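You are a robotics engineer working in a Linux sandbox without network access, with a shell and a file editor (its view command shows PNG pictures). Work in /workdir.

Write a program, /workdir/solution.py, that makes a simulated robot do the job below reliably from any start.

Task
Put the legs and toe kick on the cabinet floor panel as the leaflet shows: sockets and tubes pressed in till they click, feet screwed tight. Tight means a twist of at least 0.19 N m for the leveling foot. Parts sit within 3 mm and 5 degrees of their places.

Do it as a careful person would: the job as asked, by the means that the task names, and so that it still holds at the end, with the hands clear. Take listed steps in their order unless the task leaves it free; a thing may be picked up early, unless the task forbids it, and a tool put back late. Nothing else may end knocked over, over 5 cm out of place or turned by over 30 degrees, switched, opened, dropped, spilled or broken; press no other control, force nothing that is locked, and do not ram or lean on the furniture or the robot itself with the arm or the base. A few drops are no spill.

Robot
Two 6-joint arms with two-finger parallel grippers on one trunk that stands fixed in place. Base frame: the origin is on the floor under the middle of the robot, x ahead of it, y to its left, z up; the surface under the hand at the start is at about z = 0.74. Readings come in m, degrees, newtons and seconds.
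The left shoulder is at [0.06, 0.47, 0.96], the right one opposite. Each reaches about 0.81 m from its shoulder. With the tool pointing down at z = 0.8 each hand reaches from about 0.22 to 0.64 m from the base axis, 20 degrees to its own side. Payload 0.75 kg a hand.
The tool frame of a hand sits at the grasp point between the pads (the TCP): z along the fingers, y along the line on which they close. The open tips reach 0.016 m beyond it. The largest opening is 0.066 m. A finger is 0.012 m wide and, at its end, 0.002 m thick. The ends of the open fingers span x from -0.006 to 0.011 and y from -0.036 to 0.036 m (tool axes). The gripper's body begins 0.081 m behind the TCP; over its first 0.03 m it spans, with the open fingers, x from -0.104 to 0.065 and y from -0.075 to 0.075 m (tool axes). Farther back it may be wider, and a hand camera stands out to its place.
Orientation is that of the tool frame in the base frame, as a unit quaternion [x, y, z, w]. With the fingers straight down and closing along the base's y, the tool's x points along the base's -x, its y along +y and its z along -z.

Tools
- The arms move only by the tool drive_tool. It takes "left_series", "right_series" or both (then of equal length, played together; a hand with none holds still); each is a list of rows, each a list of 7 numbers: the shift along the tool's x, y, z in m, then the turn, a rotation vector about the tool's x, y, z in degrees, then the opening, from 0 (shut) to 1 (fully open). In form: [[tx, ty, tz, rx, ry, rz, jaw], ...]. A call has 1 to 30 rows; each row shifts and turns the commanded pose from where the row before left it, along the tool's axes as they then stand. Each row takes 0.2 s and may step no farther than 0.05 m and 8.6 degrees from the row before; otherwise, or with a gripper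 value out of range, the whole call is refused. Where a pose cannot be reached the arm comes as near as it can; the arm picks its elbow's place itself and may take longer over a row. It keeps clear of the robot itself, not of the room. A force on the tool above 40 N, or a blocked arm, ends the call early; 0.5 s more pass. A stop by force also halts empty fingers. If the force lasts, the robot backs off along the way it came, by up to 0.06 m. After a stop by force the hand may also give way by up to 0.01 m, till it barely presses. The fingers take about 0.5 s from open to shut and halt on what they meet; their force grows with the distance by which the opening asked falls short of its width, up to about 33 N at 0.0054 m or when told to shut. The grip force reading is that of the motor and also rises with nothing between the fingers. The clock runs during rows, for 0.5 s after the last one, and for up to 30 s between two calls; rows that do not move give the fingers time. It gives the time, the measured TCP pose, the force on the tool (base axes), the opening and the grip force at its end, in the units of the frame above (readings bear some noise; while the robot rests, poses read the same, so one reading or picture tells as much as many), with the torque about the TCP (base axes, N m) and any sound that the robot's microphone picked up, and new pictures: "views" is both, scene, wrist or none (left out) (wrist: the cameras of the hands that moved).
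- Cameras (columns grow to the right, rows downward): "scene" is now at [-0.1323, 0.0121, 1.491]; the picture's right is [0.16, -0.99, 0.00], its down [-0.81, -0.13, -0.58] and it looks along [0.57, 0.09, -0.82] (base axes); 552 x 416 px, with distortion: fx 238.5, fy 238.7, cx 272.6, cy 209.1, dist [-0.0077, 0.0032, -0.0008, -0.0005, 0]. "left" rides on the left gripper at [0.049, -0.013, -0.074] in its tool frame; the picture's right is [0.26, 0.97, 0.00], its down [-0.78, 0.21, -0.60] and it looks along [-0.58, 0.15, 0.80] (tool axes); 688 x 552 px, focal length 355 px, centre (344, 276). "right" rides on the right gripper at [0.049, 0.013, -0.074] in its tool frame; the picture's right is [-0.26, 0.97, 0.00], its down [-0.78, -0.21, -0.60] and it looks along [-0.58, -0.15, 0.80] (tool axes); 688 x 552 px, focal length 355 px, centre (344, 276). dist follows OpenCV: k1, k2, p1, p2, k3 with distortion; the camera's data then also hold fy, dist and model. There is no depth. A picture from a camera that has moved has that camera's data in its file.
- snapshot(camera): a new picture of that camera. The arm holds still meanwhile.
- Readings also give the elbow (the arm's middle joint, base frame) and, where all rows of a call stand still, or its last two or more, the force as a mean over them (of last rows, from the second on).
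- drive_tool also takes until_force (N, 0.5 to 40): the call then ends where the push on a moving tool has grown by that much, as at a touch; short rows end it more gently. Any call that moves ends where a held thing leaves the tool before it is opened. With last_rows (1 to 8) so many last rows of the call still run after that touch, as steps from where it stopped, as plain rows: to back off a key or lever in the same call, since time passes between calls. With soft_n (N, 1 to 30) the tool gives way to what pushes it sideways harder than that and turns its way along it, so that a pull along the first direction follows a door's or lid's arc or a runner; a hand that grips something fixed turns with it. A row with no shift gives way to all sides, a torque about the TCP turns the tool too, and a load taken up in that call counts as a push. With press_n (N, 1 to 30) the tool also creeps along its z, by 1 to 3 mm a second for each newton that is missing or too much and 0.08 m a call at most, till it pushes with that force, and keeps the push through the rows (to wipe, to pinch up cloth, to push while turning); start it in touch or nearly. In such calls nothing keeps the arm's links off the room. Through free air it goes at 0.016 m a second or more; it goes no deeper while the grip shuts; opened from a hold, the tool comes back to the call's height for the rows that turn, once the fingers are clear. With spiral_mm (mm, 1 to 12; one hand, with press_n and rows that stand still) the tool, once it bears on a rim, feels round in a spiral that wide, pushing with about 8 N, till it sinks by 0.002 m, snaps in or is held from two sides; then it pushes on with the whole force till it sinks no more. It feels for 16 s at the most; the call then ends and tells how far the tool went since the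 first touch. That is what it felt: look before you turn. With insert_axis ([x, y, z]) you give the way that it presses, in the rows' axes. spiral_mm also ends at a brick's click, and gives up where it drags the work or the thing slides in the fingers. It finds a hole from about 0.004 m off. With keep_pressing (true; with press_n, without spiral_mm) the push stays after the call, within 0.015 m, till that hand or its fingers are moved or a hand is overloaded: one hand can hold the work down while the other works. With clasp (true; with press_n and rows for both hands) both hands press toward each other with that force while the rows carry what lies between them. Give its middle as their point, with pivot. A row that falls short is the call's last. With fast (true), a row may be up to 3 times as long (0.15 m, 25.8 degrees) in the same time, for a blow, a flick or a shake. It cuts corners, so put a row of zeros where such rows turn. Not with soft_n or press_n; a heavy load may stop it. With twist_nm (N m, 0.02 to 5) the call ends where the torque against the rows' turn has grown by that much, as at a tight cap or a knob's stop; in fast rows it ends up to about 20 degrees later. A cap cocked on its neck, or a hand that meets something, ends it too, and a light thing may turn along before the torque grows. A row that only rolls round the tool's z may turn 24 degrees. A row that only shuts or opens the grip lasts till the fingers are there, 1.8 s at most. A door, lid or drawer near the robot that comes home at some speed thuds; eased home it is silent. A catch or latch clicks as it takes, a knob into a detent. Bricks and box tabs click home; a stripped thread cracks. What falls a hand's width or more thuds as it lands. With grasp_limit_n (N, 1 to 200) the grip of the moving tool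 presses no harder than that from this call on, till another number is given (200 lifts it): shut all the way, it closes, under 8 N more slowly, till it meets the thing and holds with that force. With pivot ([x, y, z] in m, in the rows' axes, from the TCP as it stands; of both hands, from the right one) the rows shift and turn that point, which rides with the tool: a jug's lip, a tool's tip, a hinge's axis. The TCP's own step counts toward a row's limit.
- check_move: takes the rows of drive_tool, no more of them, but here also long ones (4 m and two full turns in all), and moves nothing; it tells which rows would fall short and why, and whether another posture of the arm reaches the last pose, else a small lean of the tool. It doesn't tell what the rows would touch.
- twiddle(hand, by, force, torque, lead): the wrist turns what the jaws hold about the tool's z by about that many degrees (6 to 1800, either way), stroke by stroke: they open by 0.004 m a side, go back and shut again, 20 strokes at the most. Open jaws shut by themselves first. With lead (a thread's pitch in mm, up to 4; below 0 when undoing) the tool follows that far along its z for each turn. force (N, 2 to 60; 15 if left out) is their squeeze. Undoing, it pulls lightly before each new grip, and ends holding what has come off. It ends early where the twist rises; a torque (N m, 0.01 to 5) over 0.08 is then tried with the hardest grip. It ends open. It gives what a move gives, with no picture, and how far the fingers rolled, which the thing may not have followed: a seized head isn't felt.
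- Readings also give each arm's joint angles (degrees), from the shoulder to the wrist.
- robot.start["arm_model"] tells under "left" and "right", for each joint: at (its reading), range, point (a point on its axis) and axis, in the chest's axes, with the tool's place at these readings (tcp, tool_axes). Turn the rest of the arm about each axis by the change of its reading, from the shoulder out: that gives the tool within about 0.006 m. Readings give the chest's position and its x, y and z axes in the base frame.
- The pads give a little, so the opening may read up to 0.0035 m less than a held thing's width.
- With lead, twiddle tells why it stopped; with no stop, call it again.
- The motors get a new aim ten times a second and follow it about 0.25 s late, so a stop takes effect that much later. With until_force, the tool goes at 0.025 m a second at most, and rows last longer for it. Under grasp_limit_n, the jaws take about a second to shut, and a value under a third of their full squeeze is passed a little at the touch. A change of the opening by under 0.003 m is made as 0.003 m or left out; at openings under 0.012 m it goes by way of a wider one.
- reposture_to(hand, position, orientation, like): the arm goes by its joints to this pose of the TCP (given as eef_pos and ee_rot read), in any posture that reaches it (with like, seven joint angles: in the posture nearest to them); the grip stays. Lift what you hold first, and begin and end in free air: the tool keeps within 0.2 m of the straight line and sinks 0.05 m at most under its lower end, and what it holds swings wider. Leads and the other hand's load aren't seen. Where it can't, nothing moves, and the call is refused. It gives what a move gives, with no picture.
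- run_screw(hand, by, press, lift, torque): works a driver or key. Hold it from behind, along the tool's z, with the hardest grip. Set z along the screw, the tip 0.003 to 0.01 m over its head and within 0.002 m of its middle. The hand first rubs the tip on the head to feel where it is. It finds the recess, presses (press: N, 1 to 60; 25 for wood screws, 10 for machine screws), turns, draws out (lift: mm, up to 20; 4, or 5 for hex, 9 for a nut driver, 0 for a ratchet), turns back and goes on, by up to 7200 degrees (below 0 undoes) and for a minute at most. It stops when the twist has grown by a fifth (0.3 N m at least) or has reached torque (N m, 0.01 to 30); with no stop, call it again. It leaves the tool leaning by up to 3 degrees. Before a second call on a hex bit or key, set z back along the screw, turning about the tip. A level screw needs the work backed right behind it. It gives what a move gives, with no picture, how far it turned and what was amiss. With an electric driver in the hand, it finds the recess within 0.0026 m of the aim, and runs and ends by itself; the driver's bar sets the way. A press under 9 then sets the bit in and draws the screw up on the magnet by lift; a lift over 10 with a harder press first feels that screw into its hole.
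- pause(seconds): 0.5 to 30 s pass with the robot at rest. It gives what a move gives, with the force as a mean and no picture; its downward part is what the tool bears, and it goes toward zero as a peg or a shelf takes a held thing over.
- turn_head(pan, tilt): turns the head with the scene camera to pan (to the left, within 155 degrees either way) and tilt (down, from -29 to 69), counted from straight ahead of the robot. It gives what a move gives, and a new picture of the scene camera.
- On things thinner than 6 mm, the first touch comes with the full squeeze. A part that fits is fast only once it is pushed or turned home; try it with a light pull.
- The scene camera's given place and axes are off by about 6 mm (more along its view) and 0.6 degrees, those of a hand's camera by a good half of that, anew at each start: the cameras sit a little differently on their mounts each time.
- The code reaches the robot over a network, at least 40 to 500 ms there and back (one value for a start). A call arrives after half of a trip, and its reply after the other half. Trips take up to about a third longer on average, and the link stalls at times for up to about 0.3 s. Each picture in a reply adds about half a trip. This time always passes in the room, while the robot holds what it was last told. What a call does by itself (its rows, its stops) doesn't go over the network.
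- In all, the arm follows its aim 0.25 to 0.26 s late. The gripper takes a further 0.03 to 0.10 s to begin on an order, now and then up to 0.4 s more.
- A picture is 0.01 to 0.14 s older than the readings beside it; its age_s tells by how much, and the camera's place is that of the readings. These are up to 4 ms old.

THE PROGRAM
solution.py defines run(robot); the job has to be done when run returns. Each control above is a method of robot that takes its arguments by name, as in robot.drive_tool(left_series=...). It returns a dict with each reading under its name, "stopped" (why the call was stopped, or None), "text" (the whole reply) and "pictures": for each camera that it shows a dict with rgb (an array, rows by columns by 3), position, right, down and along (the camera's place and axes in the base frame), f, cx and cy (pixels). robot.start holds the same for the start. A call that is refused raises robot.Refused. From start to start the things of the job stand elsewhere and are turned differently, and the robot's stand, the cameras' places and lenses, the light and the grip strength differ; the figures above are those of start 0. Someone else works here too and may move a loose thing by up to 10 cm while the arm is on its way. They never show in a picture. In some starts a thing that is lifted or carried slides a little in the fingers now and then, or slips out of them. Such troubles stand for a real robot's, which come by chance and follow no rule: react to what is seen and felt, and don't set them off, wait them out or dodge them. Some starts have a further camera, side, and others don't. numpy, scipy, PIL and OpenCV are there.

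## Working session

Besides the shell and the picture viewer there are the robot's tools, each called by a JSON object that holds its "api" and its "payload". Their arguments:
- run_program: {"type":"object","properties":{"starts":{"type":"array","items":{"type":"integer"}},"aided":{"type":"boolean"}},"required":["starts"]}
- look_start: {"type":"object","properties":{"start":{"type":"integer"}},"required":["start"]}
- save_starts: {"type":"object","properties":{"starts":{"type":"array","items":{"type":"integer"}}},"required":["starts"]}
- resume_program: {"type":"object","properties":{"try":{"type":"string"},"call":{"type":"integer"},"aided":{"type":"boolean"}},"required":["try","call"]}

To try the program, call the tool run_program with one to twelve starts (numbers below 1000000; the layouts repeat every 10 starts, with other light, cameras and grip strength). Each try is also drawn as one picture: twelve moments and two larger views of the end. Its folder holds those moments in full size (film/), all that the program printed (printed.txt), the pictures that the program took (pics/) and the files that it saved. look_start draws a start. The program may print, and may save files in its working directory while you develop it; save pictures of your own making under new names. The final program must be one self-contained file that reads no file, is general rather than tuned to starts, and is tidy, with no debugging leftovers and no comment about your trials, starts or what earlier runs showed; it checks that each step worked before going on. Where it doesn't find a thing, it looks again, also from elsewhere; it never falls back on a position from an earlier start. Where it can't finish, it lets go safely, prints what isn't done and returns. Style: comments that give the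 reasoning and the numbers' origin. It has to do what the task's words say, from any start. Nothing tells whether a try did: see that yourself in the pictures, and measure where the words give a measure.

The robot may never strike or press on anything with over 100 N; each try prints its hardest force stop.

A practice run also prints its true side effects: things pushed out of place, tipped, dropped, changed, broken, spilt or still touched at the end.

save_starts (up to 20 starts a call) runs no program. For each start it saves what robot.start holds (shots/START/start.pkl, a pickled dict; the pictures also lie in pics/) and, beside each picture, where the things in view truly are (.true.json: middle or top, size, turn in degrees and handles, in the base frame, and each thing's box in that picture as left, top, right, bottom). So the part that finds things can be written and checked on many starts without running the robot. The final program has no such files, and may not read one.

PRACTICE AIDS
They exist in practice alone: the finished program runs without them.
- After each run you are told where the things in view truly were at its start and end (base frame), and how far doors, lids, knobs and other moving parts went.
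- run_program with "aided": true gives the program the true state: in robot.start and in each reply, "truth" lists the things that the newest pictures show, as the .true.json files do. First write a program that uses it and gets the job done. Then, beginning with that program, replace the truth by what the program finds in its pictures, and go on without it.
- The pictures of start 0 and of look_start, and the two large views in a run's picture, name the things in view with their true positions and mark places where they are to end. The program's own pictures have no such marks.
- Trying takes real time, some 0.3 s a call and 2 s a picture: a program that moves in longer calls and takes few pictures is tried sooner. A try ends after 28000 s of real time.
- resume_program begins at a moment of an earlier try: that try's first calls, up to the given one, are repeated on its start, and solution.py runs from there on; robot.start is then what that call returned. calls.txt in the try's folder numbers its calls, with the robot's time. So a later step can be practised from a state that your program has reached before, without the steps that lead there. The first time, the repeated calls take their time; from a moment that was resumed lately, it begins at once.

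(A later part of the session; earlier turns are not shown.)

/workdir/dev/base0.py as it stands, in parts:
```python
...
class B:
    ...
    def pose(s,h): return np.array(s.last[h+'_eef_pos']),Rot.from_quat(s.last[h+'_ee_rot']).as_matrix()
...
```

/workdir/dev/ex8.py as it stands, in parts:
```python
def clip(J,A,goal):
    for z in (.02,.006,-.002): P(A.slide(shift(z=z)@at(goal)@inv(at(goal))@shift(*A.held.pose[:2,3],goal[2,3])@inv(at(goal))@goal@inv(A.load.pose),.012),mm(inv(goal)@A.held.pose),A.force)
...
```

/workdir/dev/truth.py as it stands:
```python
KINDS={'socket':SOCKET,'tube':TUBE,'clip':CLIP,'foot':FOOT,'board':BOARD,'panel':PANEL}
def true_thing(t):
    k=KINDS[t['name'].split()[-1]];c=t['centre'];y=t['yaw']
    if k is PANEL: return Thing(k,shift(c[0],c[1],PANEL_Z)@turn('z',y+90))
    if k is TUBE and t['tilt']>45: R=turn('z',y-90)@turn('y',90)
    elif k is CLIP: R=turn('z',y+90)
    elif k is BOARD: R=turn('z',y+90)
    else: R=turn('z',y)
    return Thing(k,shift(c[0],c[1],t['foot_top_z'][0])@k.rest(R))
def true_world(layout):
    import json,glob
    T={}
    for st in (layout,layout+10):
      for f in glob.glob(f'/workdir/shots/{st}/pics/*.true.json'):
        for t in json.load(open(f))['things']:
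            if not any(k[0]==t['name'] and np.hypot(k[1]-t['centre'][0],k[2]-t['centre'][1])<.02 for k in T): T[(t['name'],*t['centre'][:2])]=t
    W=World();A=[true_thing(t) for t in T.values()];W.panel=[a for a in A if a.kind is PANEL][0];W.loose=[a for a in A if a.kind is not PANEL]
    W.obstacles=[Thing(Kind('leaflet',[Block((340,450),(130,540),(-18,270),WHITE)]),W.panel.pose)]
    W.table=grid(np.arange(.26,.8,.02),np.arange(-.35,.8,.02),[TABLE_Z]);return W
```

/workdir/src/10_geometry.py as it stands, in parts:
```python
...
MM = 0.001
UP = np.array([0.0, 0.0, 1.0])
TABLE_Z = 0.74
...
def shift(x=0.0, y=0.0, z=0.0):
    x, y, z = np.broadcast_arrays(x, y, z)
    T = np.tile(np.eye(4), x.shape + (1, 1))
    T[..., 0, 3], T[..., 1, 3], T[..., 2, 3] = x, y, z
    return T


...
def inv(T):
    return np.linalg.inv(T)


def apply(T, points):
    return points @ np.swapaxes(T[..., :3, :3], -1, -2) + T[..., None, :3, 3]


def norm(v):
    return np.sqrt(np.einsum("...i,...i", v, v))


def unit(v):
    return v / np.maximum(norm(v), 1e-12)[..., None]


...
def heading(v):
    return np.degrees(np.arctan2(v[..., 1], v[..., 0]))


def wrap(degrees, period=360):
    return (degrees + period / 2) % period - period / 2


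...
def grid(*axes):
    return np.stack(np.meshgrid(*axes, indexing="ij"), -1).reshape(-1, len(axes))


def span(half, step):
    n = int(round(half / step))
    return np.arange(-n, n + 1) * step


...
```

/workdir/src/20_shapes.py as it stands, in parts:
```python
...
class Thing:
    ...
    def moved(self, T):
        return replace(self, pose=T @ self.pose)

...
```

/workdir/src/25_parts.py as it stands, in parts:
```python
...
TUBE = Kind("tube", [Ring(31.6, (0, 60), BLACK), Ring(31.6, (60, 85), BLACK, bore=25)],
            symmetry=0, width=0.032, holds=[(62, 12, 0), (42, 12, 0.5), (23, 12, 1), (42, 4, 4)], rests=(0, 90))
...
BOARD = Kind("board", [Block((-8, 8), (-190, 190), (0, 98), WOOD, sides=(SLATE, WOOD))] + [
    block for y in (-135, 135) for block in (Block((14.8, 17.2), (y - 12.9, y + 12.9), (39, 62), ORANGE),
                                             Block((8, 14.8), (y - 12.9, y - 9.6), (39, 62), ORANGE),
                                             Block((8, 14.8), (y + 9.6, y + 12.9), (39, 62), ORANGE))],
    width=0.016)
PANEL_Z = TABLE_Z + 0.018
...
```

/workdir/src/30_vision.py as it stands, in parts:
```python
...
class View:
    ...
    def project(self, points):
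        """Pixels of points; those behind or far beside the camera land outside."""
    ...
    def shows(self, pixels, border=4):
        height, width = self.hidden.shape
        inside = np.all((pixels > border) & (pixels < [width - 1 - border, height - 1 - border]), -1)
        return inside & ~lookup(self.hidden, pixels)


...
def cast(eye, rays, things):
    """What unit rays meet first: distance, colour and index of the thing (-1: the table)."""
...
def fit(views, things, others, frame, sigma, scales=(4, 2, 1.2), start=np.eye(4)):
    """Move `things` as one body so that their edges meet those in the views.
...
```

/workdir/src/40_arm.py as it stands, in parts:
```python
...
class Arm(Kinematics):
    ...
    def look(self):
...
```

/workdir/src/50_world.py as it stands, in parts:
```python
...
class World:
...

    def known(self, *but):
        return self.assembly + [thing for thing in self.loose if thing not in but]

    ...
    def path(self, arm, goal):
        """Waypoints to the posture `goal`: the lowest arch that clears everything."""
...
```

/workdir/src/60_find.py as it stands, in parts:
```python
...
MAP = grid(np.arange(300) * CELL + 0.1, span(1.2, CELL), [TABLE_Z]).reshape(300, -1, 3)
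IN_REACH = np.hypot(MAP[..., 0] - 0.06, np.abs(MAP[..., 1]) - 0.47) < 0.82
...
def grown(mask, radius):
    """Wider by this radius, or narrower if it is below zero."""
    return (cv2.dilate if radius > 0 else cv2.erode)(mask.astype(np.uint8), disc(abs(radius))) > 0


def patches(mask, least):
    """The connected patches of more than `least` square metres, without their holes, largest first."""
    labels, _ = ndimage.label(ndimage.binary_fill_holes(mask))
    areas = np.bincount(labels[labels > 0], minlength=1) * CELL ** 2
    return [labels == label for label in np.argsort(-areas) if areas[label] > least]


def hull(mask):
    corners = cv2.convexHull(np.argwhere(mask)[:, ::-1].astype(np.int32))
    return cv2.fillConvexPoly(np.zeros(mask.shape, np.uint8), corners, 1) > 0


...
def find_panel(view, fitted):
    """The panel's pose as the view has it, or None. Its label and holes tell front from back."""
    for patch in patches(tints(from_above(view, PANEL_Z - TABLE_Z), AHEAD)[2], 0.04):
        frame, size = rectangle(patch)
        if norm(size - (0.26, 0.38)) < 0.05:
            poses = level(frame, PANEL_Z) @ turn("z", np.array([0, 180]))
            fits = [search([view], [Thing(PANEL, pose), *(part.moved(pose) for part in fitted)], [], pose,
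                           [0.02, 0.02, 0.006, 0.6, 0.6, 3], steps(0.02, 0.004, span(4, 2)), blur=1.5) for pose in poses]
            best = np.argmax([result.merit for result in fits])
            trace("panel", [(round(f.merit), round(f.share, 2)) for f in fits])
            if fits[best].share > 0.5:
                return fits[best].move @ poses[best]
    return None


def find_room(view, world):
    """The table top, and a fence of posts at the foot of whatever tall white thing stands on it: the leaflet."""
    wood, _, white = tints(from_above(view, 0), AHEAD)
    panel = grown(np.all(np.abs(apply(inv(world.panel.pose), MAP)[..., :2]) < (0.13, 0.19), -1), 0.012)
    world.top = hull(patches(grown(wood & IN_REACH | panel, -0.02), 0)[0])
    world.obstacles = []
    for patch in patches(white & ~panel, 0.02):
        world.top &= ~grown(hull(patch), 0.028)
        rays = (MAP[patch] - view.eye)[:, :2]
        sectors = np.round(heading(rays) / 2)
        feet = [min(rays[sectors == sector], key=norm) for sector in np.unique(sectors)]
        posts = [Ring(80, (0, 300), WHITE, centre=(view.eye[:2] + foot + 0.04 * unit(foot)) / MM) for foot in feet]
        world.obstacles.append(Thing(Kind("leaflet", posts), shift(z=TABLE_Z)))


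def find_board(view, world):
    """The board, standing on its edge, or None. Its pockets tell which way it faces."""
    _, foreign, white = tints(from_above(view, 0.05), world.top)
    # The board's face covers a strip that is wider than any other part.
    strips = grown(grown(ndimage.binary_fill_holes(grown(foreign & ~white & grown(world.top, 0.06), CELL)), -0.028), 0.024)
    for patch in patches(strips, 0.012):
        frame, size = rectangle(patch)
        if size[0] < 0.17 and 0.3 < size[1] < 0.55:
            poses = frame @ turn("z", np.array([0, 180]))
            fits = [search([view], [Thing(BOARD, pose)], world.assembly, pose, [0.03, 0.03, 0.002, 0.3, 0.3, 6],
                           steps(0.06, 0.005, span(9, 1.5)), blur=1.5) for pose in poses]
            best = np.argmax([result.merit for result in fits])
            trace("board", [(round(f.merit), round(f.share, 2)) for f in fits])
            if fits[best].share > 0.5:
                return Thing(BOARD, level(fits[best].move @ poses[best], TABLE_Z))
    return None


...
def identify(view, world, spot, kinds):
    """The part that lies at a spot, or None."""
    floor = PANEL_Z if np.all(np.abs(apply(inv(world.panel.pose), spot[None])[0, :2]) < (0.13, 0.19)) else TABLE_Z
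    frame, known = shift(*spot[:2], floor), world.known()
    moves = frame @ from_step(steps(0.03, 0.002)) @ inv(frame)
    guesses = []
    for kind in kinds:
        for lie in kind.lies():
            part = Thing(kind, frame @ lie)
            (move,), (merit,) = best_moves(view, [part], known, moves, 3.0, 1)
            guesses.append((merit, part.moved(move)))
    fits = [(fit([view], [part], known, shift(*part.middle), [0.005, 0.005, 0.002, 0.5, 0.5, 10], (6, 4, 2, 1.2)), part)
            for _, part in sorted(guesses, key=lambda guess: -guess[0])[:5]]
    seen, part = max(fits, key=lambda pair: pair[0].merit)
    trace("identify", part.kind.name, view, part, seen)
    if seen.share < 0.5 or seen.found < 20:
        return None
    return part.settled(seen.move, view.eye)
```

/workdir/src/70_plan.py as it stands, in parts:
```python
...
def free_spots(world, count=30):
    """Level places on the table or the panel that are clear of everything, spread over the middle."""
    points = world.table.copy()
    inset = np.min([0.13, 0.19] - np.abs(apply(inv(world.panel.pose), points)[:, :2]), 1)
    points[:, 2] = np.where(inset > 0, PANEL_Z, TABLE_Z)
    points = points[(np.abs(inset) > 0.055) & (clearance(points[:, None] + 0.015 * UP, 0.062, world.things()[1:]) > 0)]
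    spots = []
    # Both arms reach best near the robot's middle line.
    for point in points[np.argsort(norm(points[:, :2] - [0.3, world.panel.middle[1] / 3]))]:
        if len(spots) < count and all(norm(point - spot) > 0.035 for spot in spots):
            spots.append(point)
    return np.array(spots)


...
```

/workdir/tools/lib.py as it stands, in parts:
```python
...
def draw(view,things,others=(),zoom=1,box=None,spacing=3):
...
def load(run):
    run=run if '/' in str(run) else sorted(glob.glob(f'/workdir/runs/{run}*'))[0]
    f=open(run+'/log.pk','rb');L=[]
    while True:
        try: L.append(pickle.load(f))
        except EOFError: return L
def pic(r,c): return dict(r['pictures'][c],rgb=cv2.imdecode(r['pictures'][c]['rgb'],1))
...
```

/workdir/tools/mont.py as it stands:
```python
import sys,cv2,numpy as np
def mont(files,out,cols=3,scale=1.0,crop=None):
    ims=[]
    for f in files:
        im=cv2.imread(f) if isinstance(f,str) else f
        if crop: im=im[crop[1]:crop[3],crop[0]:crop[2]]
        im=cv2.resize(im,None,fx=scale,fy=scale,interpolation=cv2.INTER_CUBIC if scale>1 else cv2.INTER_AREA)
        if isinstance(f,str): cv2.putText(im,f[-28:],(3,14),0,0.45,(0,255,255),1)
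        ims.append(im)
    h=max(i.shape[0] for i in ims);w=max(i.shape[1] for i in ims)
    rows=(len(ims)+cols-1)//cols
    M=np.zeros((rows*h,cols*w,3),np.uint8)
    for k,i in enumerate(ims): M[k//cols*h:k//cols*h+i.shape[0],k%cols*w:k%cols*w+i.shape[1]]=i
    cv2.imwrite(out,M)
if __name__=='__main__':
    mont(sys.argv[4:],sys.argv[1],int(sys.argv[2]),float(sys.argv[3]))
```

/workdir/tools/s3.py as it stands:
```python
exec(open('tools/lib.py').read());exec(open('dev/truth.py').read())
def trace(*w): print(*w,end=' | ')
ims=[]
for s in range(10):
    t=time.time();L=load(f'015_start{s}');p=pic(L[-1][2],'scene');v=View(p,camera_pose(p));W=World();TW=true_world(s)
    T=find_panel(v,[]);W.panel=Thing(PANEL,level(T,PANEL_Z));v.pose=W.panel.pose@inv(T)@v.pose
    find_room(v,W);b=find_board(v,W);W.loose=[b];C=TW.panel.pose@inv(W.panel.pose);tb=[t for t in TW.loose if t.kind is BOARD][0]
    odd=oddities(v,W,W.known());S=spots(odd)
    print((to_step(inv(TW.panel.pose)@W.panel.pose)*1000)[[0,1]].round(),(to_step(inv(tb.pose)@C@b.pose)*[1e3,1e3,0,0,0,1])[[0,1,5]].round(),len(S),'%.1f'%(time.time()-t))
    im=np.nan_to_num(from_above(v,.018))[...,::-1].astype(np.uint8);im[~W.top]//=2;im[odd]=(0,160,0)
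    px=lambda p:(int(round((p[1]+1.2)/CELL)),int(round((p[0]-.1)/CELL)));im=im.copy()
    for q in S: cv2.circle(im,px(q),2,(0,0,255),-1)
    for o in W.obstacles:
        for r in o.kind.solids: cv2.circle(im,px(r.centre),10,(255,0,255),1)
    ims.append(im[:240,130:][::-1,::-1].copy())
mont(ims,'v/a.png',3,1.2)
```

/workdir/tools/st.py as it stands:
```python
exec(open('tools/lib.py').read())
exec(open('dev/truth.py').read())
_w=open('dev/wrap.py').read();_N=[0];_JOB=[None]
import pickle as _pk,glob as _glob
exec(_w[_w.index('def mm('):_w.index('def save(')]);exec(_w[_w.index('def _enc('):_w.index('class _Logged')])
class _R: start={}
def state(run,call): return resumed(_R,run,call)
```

{"api": "run_program", "payload": {"starts": [5], "aided": true}}

```text
start 5: the program ran to its end; ended at 216 s after 76 calls; force stops 0; side effects: none; picture: runs/016_start5/film.png
truly, at the start (base frame, m): cabinet floor panel middle [0.425, 0.1, 0.749], turned -90.0 degrees; toe kick clip middle [0.679, 0.096, 0.757], turned 115.0 degrees; toe kick clip middle [0.505, 0.495, 0.757], turned -78.0 degrees; toe kick board middle [0.601, 0.1, 0.789], turned -90.0 degrees; leg socket middle [0.405, 0.459, 0.759], turned -68.0 degrees; leg tube middle [0.462, -0.247, 0.755], turned -152.0 degrees; leveling foot middle [0.554, -0.2, 0.757], turned -149.0 degrees; leg socket middle [0.328, 0.37, 0.759], turned -160.0 degrees; leg tube middle [0.351, -0.124, 0.755], turned 80.0 degrees; leveling foot middle [0.656, -0.146, 0.757], turned -42.0 degrees; leg socket middle [0.392, 0.608, 0.759], turned 96.0 degrees; leg tube middle [0.355, -0.179, 0.755], turned -111.0 degrees; leveling foot middle [0.331, -0.25, 0.757], turned -71.0 degrees; leg socket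 middle [0.538, 0.415, 0.759], turned 1.0 degrees; leg tube middle [0.351, -0.337, 0.755], turned 103.0 degrees; leveling foot middle [0.513, -0.374, 0.757], turned 39.0 degrees
truly, at the end (base frame, m): cabinet floor panel middle [0.425, 0.1, 0.749], turned -90.0 degrees; toe kick clip middle [0.505, 0.495, 0.757], turned -78.0 degrees; toe kick board middle [0.601, 0.1, 0.789], turned -90.0 degrees; leg socket middle [0.405, 0.459, 0.759], turned -68.0 degrees; leg tube middle [0.462, -0.247, 0.755], turned -152.0 degrees; leveling foot middle [0.554, -0.2, 0.757], turned -149.0 degrees; leg socket middle [0.328, 0.37, 0.759], turned -160.0 degrees; leg tube middle [0.351, -0.124, 0.755], turned 80.0 degrees; leveling foot middle [0.656, -0.146, 0.757], turned -42.0 degrees; leg socket middle [0.392, 0.608, 0.759], turned 96.0 degrees; leg tube middle [0.355, -0.179, 0.755], turned -111.0 degrees; leveling foot middle [0.331, -0.25, 0.757], turned -71.0 degrees; leg socket middle [0.538, 0.415, 0.759], turned 1.0 degrees; leg tube middle [0.351, -0.337, 0.755], turned 103.0 degrees; leveling foot middle [0.513, -0.374, 0.757], turned 39.0 degrees
```

```bash
cd /workdir && python3 - <<'E'
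s=open('/workdir/src/60_find.py').read()
s=s.replace('''    panel = grown(np.all(np.abs(apply(inv(world.panel.pose), MAP)[..., :2]) < (0.13, 0.19), -1), 0.012)
    world.top = hull(patches(grown(wood & IN_REACH | panel, -0.02), 0)[0])
''','''    panel = world.inset(MAP) > -0.04
    beside = grown(wood & IN_REACH, -0.02)
    world.top = hull(patches(beside | panel, 0)[0] & beside)
''')
s=s.replace('''    floor = PANEL_Z if np.all(np.abs(apply(inv(world.panel.pose), spot[None])[0, :2]) < (0.13, 0.19)) else TABLE_Z
    frame, known = shift(*spot[:2], floor), world.known()
''','''    frame, known = shift(*spot[:2], PANEL_Z if world.inset(spot) > 0 else TABLE_Z), world.known()
''')
s=s.replace("grown(world.top, 0.06)","grown(world.top, 0.04)").replace('''            if fits[best].share > 0.5:
                return Thing(BOARD''','''            if fits[best].share > 0.6 and fits[best].found > 35:
                return Thing(BOARD''')
open('/workdir/src/60_find.py','w').write(s)
s=open('/workdir/src/50_world.py').read()
s=s.replace('''    def known(self, *but):''','''    def inset(self, points):
        """How far points lie inside the panel's edge, seen from above."""
        return np.min((0.13, 0.19) - np.abs((points - self.panel.pose[:3, 3]) @ self.panel.pose[:3, :2]), -1)

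    def known(self, *but):''')
open('/workdir/src/50_world.py','w').write(s)
s=open('/workdir/src/70_plan.py').read()
s=s.replace("inset = np.min([0.13, 0.19] - np.abs(apply(inv(world.panel.pose), points)[:, :2]), 1)","inset = world.inset(points)")
open('/workdir/src/70_plan.py','w').write(s)
E
python3 tools/s3.py | sed 's/np.float64//g; s/panel[^|]*|//'; cut -c1-170 runs/016_start5/out.txt | head -70
```

```text
 board [(60, (0.81)), (67, (0.91))] | [-1. -8.] [1. 1. 1.] 15 1.2
 board [(79, (0.87)), (87, (1.0))] | [16. -1.] [-0. -0. -0.] 16 1.3
 board [(68, (1.0)), (64, (0.92))] | [-6. -3.] [ 0. -1. -1.] 11 1.1
 board [(70, (0.86)), (75, (0.96))] | [4. 8.] [ 0.  1. -0.] 16 1.3
 board [(79, (1.0)), (72, (1.0))] | [5. 7.] [-0. -2.  1.] 16 1.1
 board [(55, (0.84)), (60, (0.91))] | [-5.  6.] [ 1. -0. -0.] 15 1.0
 board [(64, (1.0)), (70, (1.0))] | [ 5. -1.] [-0.  1. -0.] 15 1.1
 board [(62, (0.98)), (60, (0.9))] | [-1.  8.] [-0.  0. -0.] 16 1.2
 board [(84, (1.0)), (75, (0.86))] | [ 2. -9.] [ 1.  1. -0.] 17 1.2
 board [(48, (0.69)), (57, (0.79))] | [-6.  1.] [ 1.  2. -0.] 16 1.1
[3 11s] panel [(34, np.float64(0.49)), (249, np.float64(1.0))]
[3 11s] board [(10, np.float64(0.51)), (6, np.float64(0.46))]
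[5 17s] calib left share 0.99 n 465 [-5.6  2.9  6.4 -2.1 -0.5  2.6] [-47.  12. 106.   2.  49.   6.]
[5 17s] misses [0.] [ 0.4 -0.   0.  -1.9  2.  -0.7] [ 0.208   0.5291 -0.7731]
[7 20s] calib left share 1.00 n 440 [-1.5  0.7  1.5  0.3  0.7 -0.5] [-23.  62.  29. -32. 115.  22.]
[7 20s] misses [0.3 0.2] [ 0.8  0.  -0.2 -2.6  2.1  0.1] [ 0.4033  0.703  -0.7442]
[9 25s] calib left share 0.99 n 431 [ 1.9 -4.  -3.7 -0.2 -0.1 -0.1] [ -63.   60.   28.   19.  104. -106.]
[9 25s] misses [0.4 0.5 0.2] [ 0.9 -0.1 -0.1 -2.5  2.1  0.2] [-2.2742 -1.2898 -0.1218]
[11 32s] calib left share 1.00 n 400 [-0.4 -0.2  0.2 -0.   0.  -0.1] [-69.  54.  46.  42.  99.  98.]
[11 32s] misses [0.7 0.6 0.4 0.7] [ 0.9 -0.1 -0.  -2.5  2.   0.2] [-2.2523 -1.1353 -0.2412]
[14 44s] calib left share 1.00 n 441 [-0.2 -0.3 -0.2  0.  -0.2  0.1] [ -24.   30.   84.  -33.   62. -160.]
[14 44s] misses [0.3 1.4 0.5 0.4 1. ] [ 0.9 -0.   0.  -2.5  1.9  0.2] [-2.3118 -0.9765 -0.2578]
[17 54s] calib left share 0.99 n 384 [-1.   0.1  0.5  0.1  0.1 -0. ] [-29.  32.  76. -20.  68. 159.]
[17 54s] misses [0.6 1.1 0.8 0.6 1.5 1.6] [ 0.9 -0.  -0.  -2.5  2.   0.2] [-2.2507 -0.9343 -0.2456]
[20 63s] calib left share 1.00 n 465 [-0.   0.  -0.3  0.1 -0.1 -0. ] [ -63.   15.  108.   32.   38. -145.]
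[20 63s] misses [0.9 0.9 0.8 0.6 1.3 1.6 1. ] [ 0.9  0.   0.  -2.5  2.   0.2] [-2.2841 -0.9065 -0.2522]
[24 79s] calib right share 0.99 n 416 [-2.8 -5.2 -5.5 -1.4 -0.   1. ] [62. 47. 47. -5. 74.  8.]
[24 79s] misses [0.] [ 0.1  0.  -0.  -0.   1.4 -0.7] [-0.9807  0.0872 -0.1082]
[26 84s] calib right share 0.98 n 405 [-0.5 -6.6 -5.7  0.6  0.1  0.3] [  50.   31.   88.   24.   23. -167.]
[26 84s] misses [0.4 0.5] [ 0.6 -0.  -0.2 -0.4  1.8 -0.3] [-5.8474 -1.2756  3.0158]
[29 95s] calib right share 1.00 n 477 [ 0.  -0.4 -0.3 -0.2  0.  -0. ] [ 50.  33.  82.  27.  28. 159.]
[29 95s] misses [0.2 0.9 0.9] [ 0.9  0.1 -0.2 -0.5  1.7  0. ] [-5.8795 -1.3606  2.6291]
[32 108s] calib right share 1.00 n 393 [-0.9  1.3 -0.7  0.5  0.  -0.1] [  75.   57.   36.  -39.   71. -156.]
[32 108s] misses [0.2 1.  1.2 0.2] [ 0.4 -0.  -0.3 -0.2  1.9 -0.5] [-6.0864 -1.3342  3.6586]
[34 115s] calib right share 0.83 n 483 [-0.3  0.1 -0.2 -0.1 -0.1 -0.1] [ 65.  17. 109. -11.  18.  44.]
[34 115s] misses [0.6 1.  1.1 0.5 1. ] [ 0.4 -0.1 -0.3 -0.3  1.9 -0.4] [-6.0813 -1.2376  3.6929]
[36 120s] calib right share 1.00 n 458 [ 0.1 -0.3  0.  -0.1  0.   0.1] [ 69.  33.  85. -45.  40. -60.]
[36 120s] misses [0.7 1.2 0.8 0.8 1.3 1. ] [ 0.4 -0.  -0.4 -0.3  2.  -0.5] [-6.0585 -1.2659  3.5029]
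[38 124s] calib right share 1.00 n 438 [-0.2  0.2  0.1  0.  -0.1 -0. ] [  48.   56.   33.   11.   76. -114.]
[38 124s] misses [0.9 0.9 1.1 0.6 1.2 0.9 1.1] [ 0.4 -0.  -0.4 -0.3  2.  -0.5] [-6.0348 -1.2215  3.3777]
[38 124s] checkpoint
[43 138s] identify tube share 0.39 n 48 [ 1.1 -1.2 -0.  -0.  -0.   0.1]
[43 138s] identify clip share 0.56 n 82 [-1.3 -0.5  0.2  0.  -0.1 -5.1]
[45 144s] identify socket share 0.79 n 107 [-0.2 -5.2 -2.  -0.   0.1 19.8]
[47 148s] identify socket share 0.74 n 122 [ -2.4  -2.5  -0.3   0.   -0.  -22.9]
[47 148s] identify socket share 0.77 n 104 [ -1.5  -2.2   0.3   0.   -0.1 -13.6]
[49 152s] identify clip share 0.75 n 138 [ 0.5 -0.9  1.7  0.  -0.1 13.4]
[51 155s] identify socket share 0.77 n 124 [-1.  -3.5 -0.4  0.   0.  -8.1]
[51 155s] identify tube share 0.34 n 38 [ -0.4  -3.1   0.2  -0.   -0.  -14.7]
[51 155s] identify tube share 0.36 n 39 [-0.2 -0.8  0.2 -0.  -0.   0.2]
[51 155s] identify tube share 0.34 n 34 [ 0.2 -2.2  0.3  0.   0.  15.3]
[56 171s] identify tube share 0.97 n 122 [-2.2 -1.6 -2.1 -0.  -0.2  4.9]
[56 171s] identify tube share 0.80 n 96 [-1.3 -0.5 -0.6  0.   0.1 -6.1]
[58 177s] identify foot share 0.80 n 154 [-1.3  0.7  1.5 -0.1  0.1  0. ]
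[58 177s] identify tube share 0.49 n 52 [-0.4 -0.2  0.   0.   0.   0.3]
[62 194s] identify foot share 0.79 n 151 [-0.  -0.7  1.5  0.1  0.   0. ]
[64 198s] identify tube share 1.00 n 152 [-1.2 -0.5 -1.8  0.   0.  -1.9]
[64 198s] identify foot share 0.82 n 161 [-0.5 -0.4  0.9  0.   0.  -0. ]
[66 202s] identify foot share 0.89 n 193 [-0.1  0.   1.8 -0.   0.   0. ]
[68 205s] identify tube share 0.97 n 142 [-0.6 -1.2 -0.8  0.  -0.  -1.6]
[68 205s] checkpoint
[68 205s] missing []
[70 209s] tube [ 0.347  -0.1186  0.7558] True
[72 211s] tube [ 0.351  -0.1741  0.7558] True
[74 213s] tube [ 0.4589 -0.2401  0.7558] True
[76 216s] tube [ 0.3494 -0.331   0.7558] True
[76 216s] real 348 cpu 33
```

View /workdir/v/a.png

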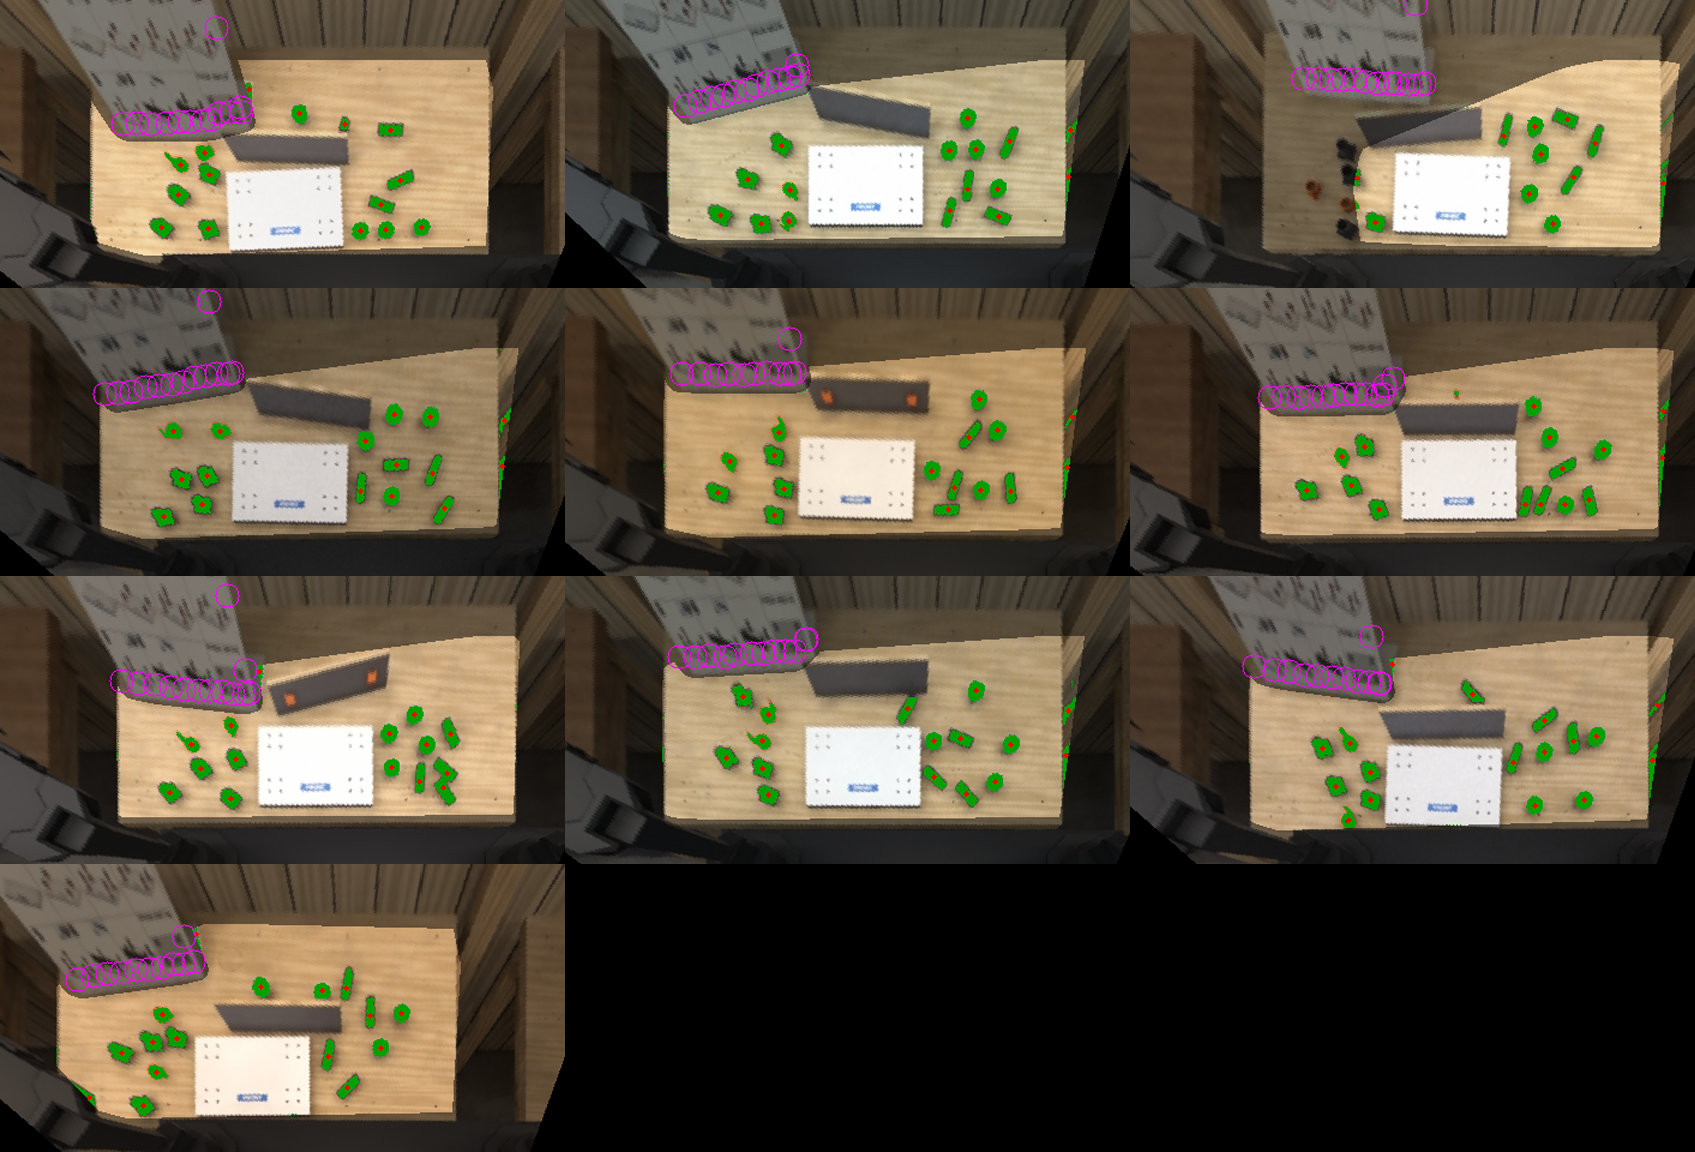

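```bash
cd /workdir && python3 - <<'E'
s=open('/workdir/src/60_find.py').read()
s=s.replace('''    beside = grown(wood & IN_REACH, -0.02)
    world.top = hull(patches(beside | panel, 0)[0] & beside)
''','''    bare = grown(wood & IN_REACH, -0.02)
    world.top = hull(patches(grown(grown(wood & IN_REACH | panel, 0.032), -0.06), 0)[0]) & hull(bare | grown(panel, -0.04))
    world.top = grown(world.top, 0.012)
''')
open('/workdir/src/60_find.py','w').write(s)
E
python3 - <<'E'
s=open('/workdir/src/60_find.py').read()
a=s.index("    bare = grown(wood");b=s.index("    world.obstacles = []")
s=s[:a]+'''    # Gaps of a part's size are bridged; narrow wood, such as the table's legs, is left out.
    core = patches(grown(grown(wood & IN_REACH | panel, 0.032), -0.1), 0)[0]
    world.top = grown(hull(grown(core, 0.08) & wood), -0.012)
'''+s[b:]
open('/workdir/src/60_find.py','w').write(s)
E
python3 tools/s3.py | sed 's/.*|//' | tr '\n' ';'; cp v/a.png v/b.png
cat > tools/s4.py <<'E'
exec(open('tools/st.py').read())
def views(run,J):
    out=[]
    for n,k,r in load(run):
        if n=='snapshot' and k['camera']!='scene':
            A=[a for a in J.arms if a.side==k['camera']][0];A.link=type('L',(),dict(readings=r,call=lambda s,*a,**kk:dict(pictures={k['camera']:pic(r,k['camera'])})))();v=A.look();v.n=r['N'];out.append(v)
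    return out
def laststate(run):
    f=sorted(glob.glob(f'/workdir/runs/{run}*/state*.pk'))[-1];return state(run,int(f[-7:-3]))
def compare(W,lay):
    TW=true_world(lay);C=TW.panel.pose@inv(W.panel.pose);out=[]
    for t in W.loose:
        u=t.moved(C);o=min(TW.loose,key=lambda o:norm(o.middle-u.middle));ax=2 if t.kind is TUBE else 0
        out.append('%s%s %.0f/%.0f'%(t.kind.name[:2],'' if o.kind is t.kind else '!!',norm(o.middle-u.middle)*1000,wrap(heading(u.pose[:3,ax])-heading(o.pose[:3,ax]),360 if t.kind is TUBE else t.kind.symmetry or .01)))
    print(lay,len(W.loose),', '.join(out))
E
cat > tools/s5.py <<'E'
exec(open('tools/s4.py').read())
J=laststate('016');compare(J.world,5);V=views('016',J)
ims=[draw(v,[],zoom=1) for v in V[-4:]];mont(ims,'v/a.png',2,1)
E
python3 tools/s5.py; python3 -c "
import sys;sys.path.insert(0,'tools')
from mont import mont;import cv2
mont([cv2.imread('v/a.png'),cv2.resize(cv2.imread('v/b.png'),None,fx=.6,fy=.6)],'v/a.png',2,.8)"
```

```text
 [-1. -8.] [1. 1. 1.] 19 1.7; [16. -1.] [-0. -0. -0.] 19 1.2; [-6. -3.] [ 0. -1. -1.] 17 1.1; [4. 8.] [ 0.  1. -0.] 17 1.2; [5. 7.] [-0. -2.  1.] 17 1.2; [-5.  6.] [ 1. -0. -0.] 16 1.1; [ 5. -1.] [-0.  1. -0.] 20 1.5; [-1.  8.] [-0.  0. -0.] 19 1.1; [ 2. -9.] [ 1.  1. -0.] 19 1.3; [-6.  1.] [ 1.  2. -0.] 22 1.2;5 15 bo!! 186/-6, cl 2/-0, so 0/-0, so 1/-0, so 0/0, cl 2/1, so 2/1, tu 0/180, tu 1/180, fo 1/0, fo 1/-0, tu 1/180, fo 1/0, fo 0/0, tu 1/0Traceback (most recent call last):
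  File "/workdir/tools/s5.py", line 2, in <module>
    J=laststate('016');compare(J.world,5);V=views('016',J)
                                            ~~~~~^^^^^^^^^
  File "<string>", line 6, in views
  File "/workdir/src/40_arm.py", line 186, in look
    view = View(picture, self.here @ self.camera())
                         ^^^^^^^^^
  File "/workdir/src/40_arm.py", line 72, in here
    return self.tool_at(self.link.readings)
           ~~~~~~~~~~~~^^^^^^^^^^^^^^^^^^^^
  File "/workdir/src/10_geometry.py", line 168, in tool_at
    q = self.read_joints(reply)
  File "/workdir/src/10_geometry.py", line 128, in read_joints
    return np.delete(reply[self.side + "_joint angles"], 2) * self.signs
                     ~~~~~^^^^^^^^^^^^^^^^^^^^^^^^^^^^^
KeyError: 'left_joint angles'
```

View /workdir/v/a.png

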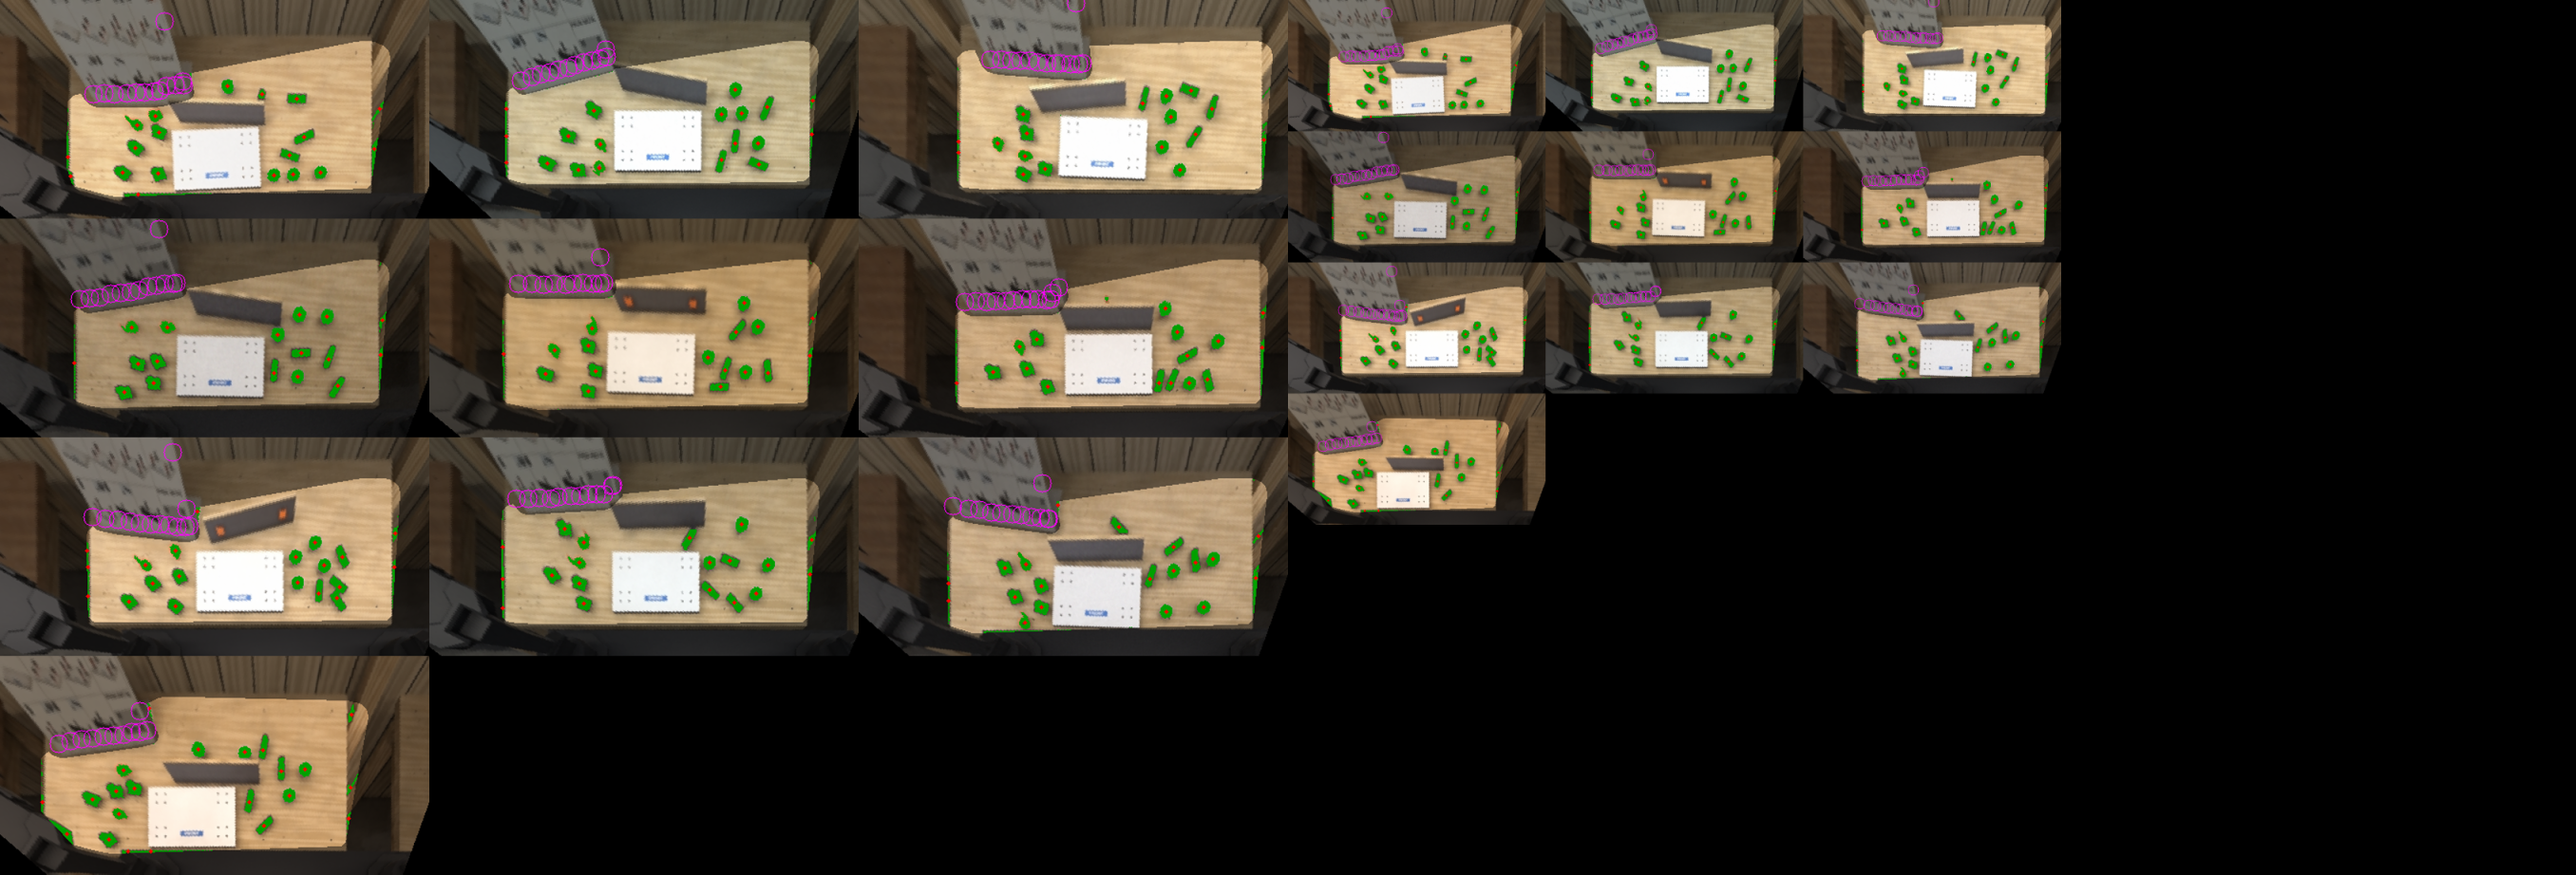

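```bash
cd /workdir && python3 - <<'E'
s=open('/workdir/tools/s4.py').read()
s=s.replace("    out=[]\n    for n,k,r in load(run):\n","    out=[];R={}\n    for n,k,r in load(run):\n        R.update(r)\n").replace("readings=r,","readings=dict(R),")
open('/workdir/tools/s4.py','w').write(s)
E
cat > tools/s5.py <<'E'
exec(open('tools/s4.py').read())
J=laststate('016');V=views('016',J);ims=[]
for v in V[14:]:
  for t in J.world.loose:
    if t.kind is TUBE and norm(t.middle-v.eye)<.37 and v.shows(v.project(apply(t.pose,t.kind.corners))).all():
        u=v.project(t.middle).astype(int);im=draw(v,[]);im=cv2.copyMakeBorder(im,99,99,99,99,0)[u[1]+99-80:u[1]+99+80,u[0]+99-80:u[0]+99+80]
        im=cv2.resize((255*np.clip(im/255.*1.6,0,1)).astype(np.uint8),None,fx=2,fy=2);cv2.putText(im,'%d %.2f'%(v.n,norm(t.middle-v.eye)),(5,20),0,.6,(255,0,0),2);ims.append(im)
mont(ims[:15],'v/a.png',5,1)
E
python3 tools/s5.py
```

```text
(no output)
```

View /workdir/v/a.png

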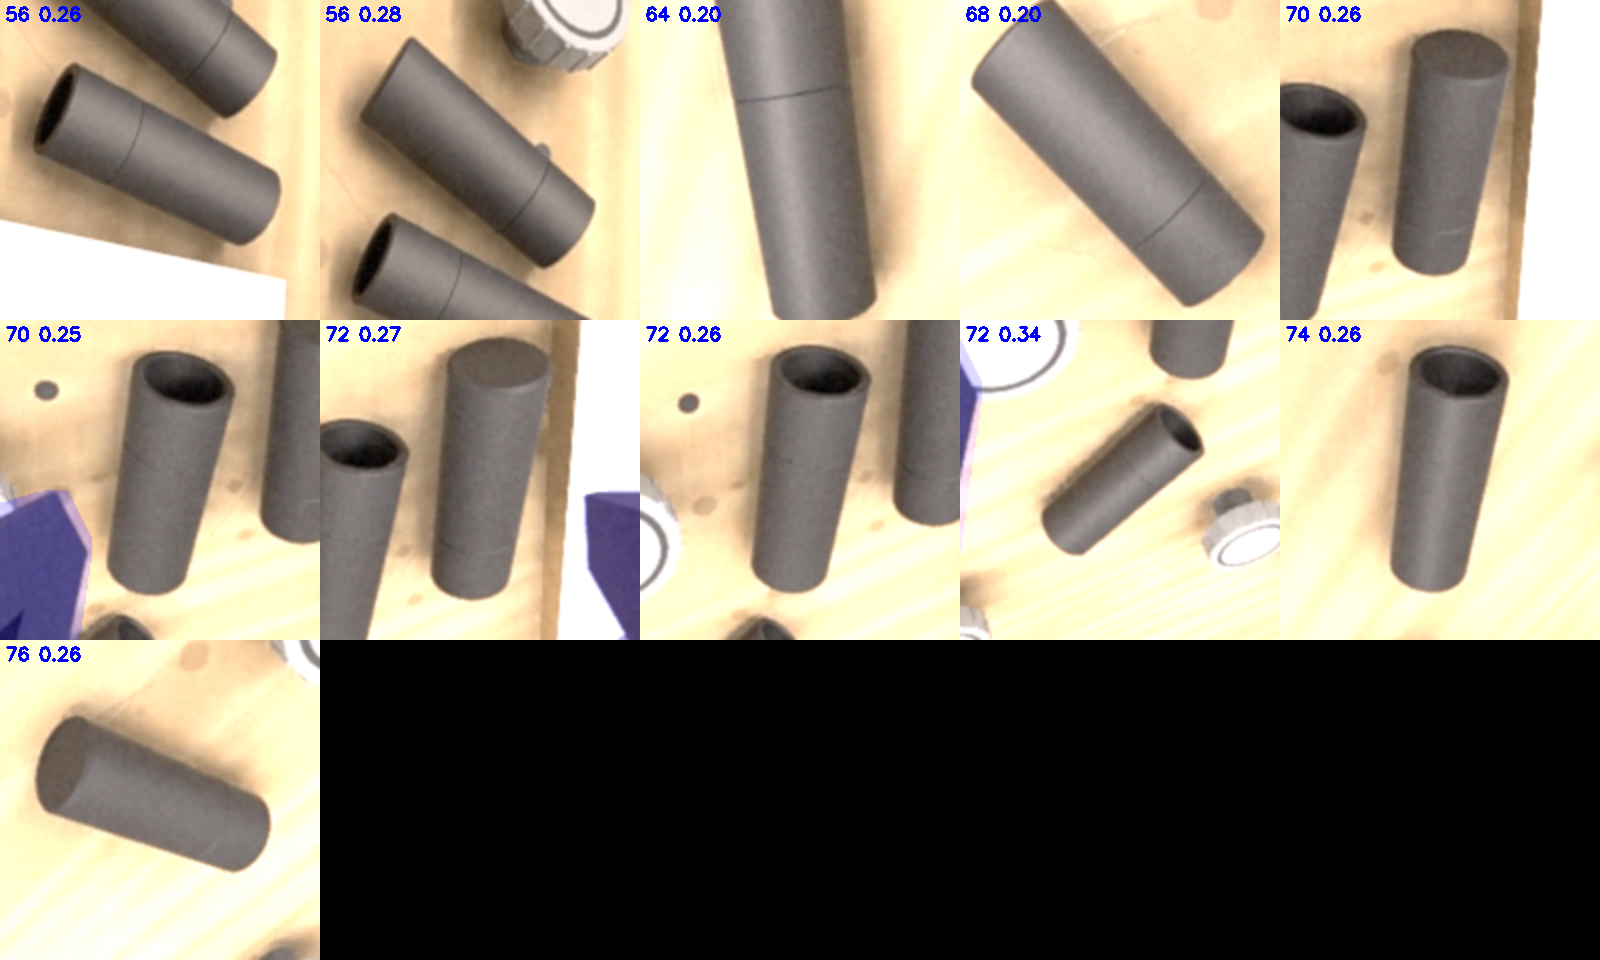

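```bash
cd /workdir && cat >> src/60_find.py <<'E'


def open_end_evidence(view, tube, others):
    """Over 1 if the view shows a tube's open end where its pose has it, under -1 if at the other end."""
    def brightness(points):
        """The logarithm of the light at points on the tube; NaN where they are hidden."""
        points = apply(tube.pose, points.reshape(-1, 3))
        pixels = view.project(points)
        free = cast(view.eye, unit(points - view.eye), others)[0] > norm(points - view.eye)
        light = ndimage.map_coordinates(view.light.mean(2), pixels.T[::-1], order=1, mode="nearest")
        return np.where(view.shows(pixels) & free, np.log(light + 1e-3), np.nan)

    def circles(radii, heights, angles):
        r, z, a = grid(radii, heights, np.radians(angles)).T
        return np.stack([r * np.cos(a), r * np.sin(a), z], 1) * MM

    eye = apply(inv(tube.pose), view.eye[None])[0]
    evidence = 0.0
    # Seen end on, a bore has about a third of the rim's light; a closed end is even.
    for height, sign in ((85, 1), (0, -1)):
        if sign * unit(eye - height * MM * UP)[2] > 0.35:
            bore, rim = (brightness(circles(radii, [height], range(0, 360, 15))) for radii in ([3, 6, 9], [14]))
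            if np.isfinite(bore).mean() > 0.8 and np.isfinite(rim).mean() > 0.5:
                trace("bore", sign, np.nanmedian(rim) - np.nanpercentile(bore, 25))
                evidence += sign * np.clip((np.nanmedian(rim) - np.nanpercentile(bore, 25) - 0.4) / 0.15, -2, 3)
    # Seen from the side, a fine seam runs round it 25 mm from the open end.
    heights = np.arange(10, 75, 0.25)
    flank = brightness(circles([15.8], heights, heading(eye) + span(50, 4))).reshape(len(heights), -1)
    lines = ndimage.gaussian_filter1d(flank, 1.5, axis=0) - ndimage.gaussian_filter1d(flank, 4, axis=0)
    counts = np.isfinite(lines).sum(1)
    profile = np.abs(np.nansum(lines, 1)) / np.sqrt(np.maximum(counts, 1))
    if (counts > 5).mean() > 0.25:
        here, there = (profile[np.abs(heights - height) < 3].max() / np.percentile(profile[counts > 5], 75) for height in (60, 25))
        trace("seam", here, there, heights[profile.argmax()])
        evidence += np.clip((max(here, 3) - max(there, 3)) / 2, -3, 3)
    return evidence
E
cat > tools/s6.py <<'E'
exec(open('tools/s4.py').read())
LOGS=[]
def trace(*w): LOGS.append(' '.join(x if isinstance(x,str) else '%.2f'%x for x in w))
def test(run,lay,J=None,skip=0):
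    J=J or laststate(run);TW=true_world(lay);C=J.world.panel.pose@inv(TW.panel.pose);K=[t.moved(C) for t in [TW.panel]+TW.loose]
    for v in views(run,J)[skip:]:
        for t in K:
            if t.kind is TUBE and norm(t.middle-v.eye)<.37 and v.shows(v.project(apply(t.pose,t.kind.corners))).mean()>.7:
                O=[o for o in K if o is not t];f=fit([v],[t],O,shift(*t.middle),[.005,.005,.002,.5,.5,5],(6,4,2,1.2))
                if f.share<.6: continue
                LOGS.clear();e=open_end_evidence(v,t.moved(f.move),O);print(v.n,'%.2f %.1f'%(norm(t.middle-v.eye),e),LOGS)
if __name__=='__main__': test('016',5)
E
python3 tools/s6.py
```

```text
56 0.26 3.0 ['seam 23.50 1.09 60.75']
56 0.28 3.0 ['seam 24.93 2.20 61.25']
58 0.26 6.0 ['bore 1.00 1.55', 'seam 20.77 0.58 60.50']
64 0.20 3.0 ['seam 34.17 1.23 60.75']
66 0.25 3.0 ['seam 16.28 1.03 60.75']
66 0.20 3.0 ['seam 34.39 0.00 61.00']
66 0.24 3.0 ['seam 17.83 0.96 61.00']
68 0.20 3.0 ['seam 27.96 1.19 61.00']
70 0.26 3.0 ['bore -1.00 0.08', 'seam 5.05 1.87 61.50']
70 0.25 3.7 ['bore 1.00 2.37', 'seam 4.33 0.88 61.00']
72 0.34 5.3 ['bore 1.00 2.52', 'seam 7.65 1.09 60.50']
72 0.27 2.0 ['bore -1.00 0.09', 'seam 1.83 1.02 18.50']
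72 0.26 4.0 ['bore 1.00 2.45', 'seam 5.04 0.98 60.75']
74 0.26 4.4 ['bore 1.00 1.55', 'seam 5.75 1.25 60.75']
76 0.26 1.4 ['bore -1.00 0.18', 'seam 2.13 1.53 61.75']
```

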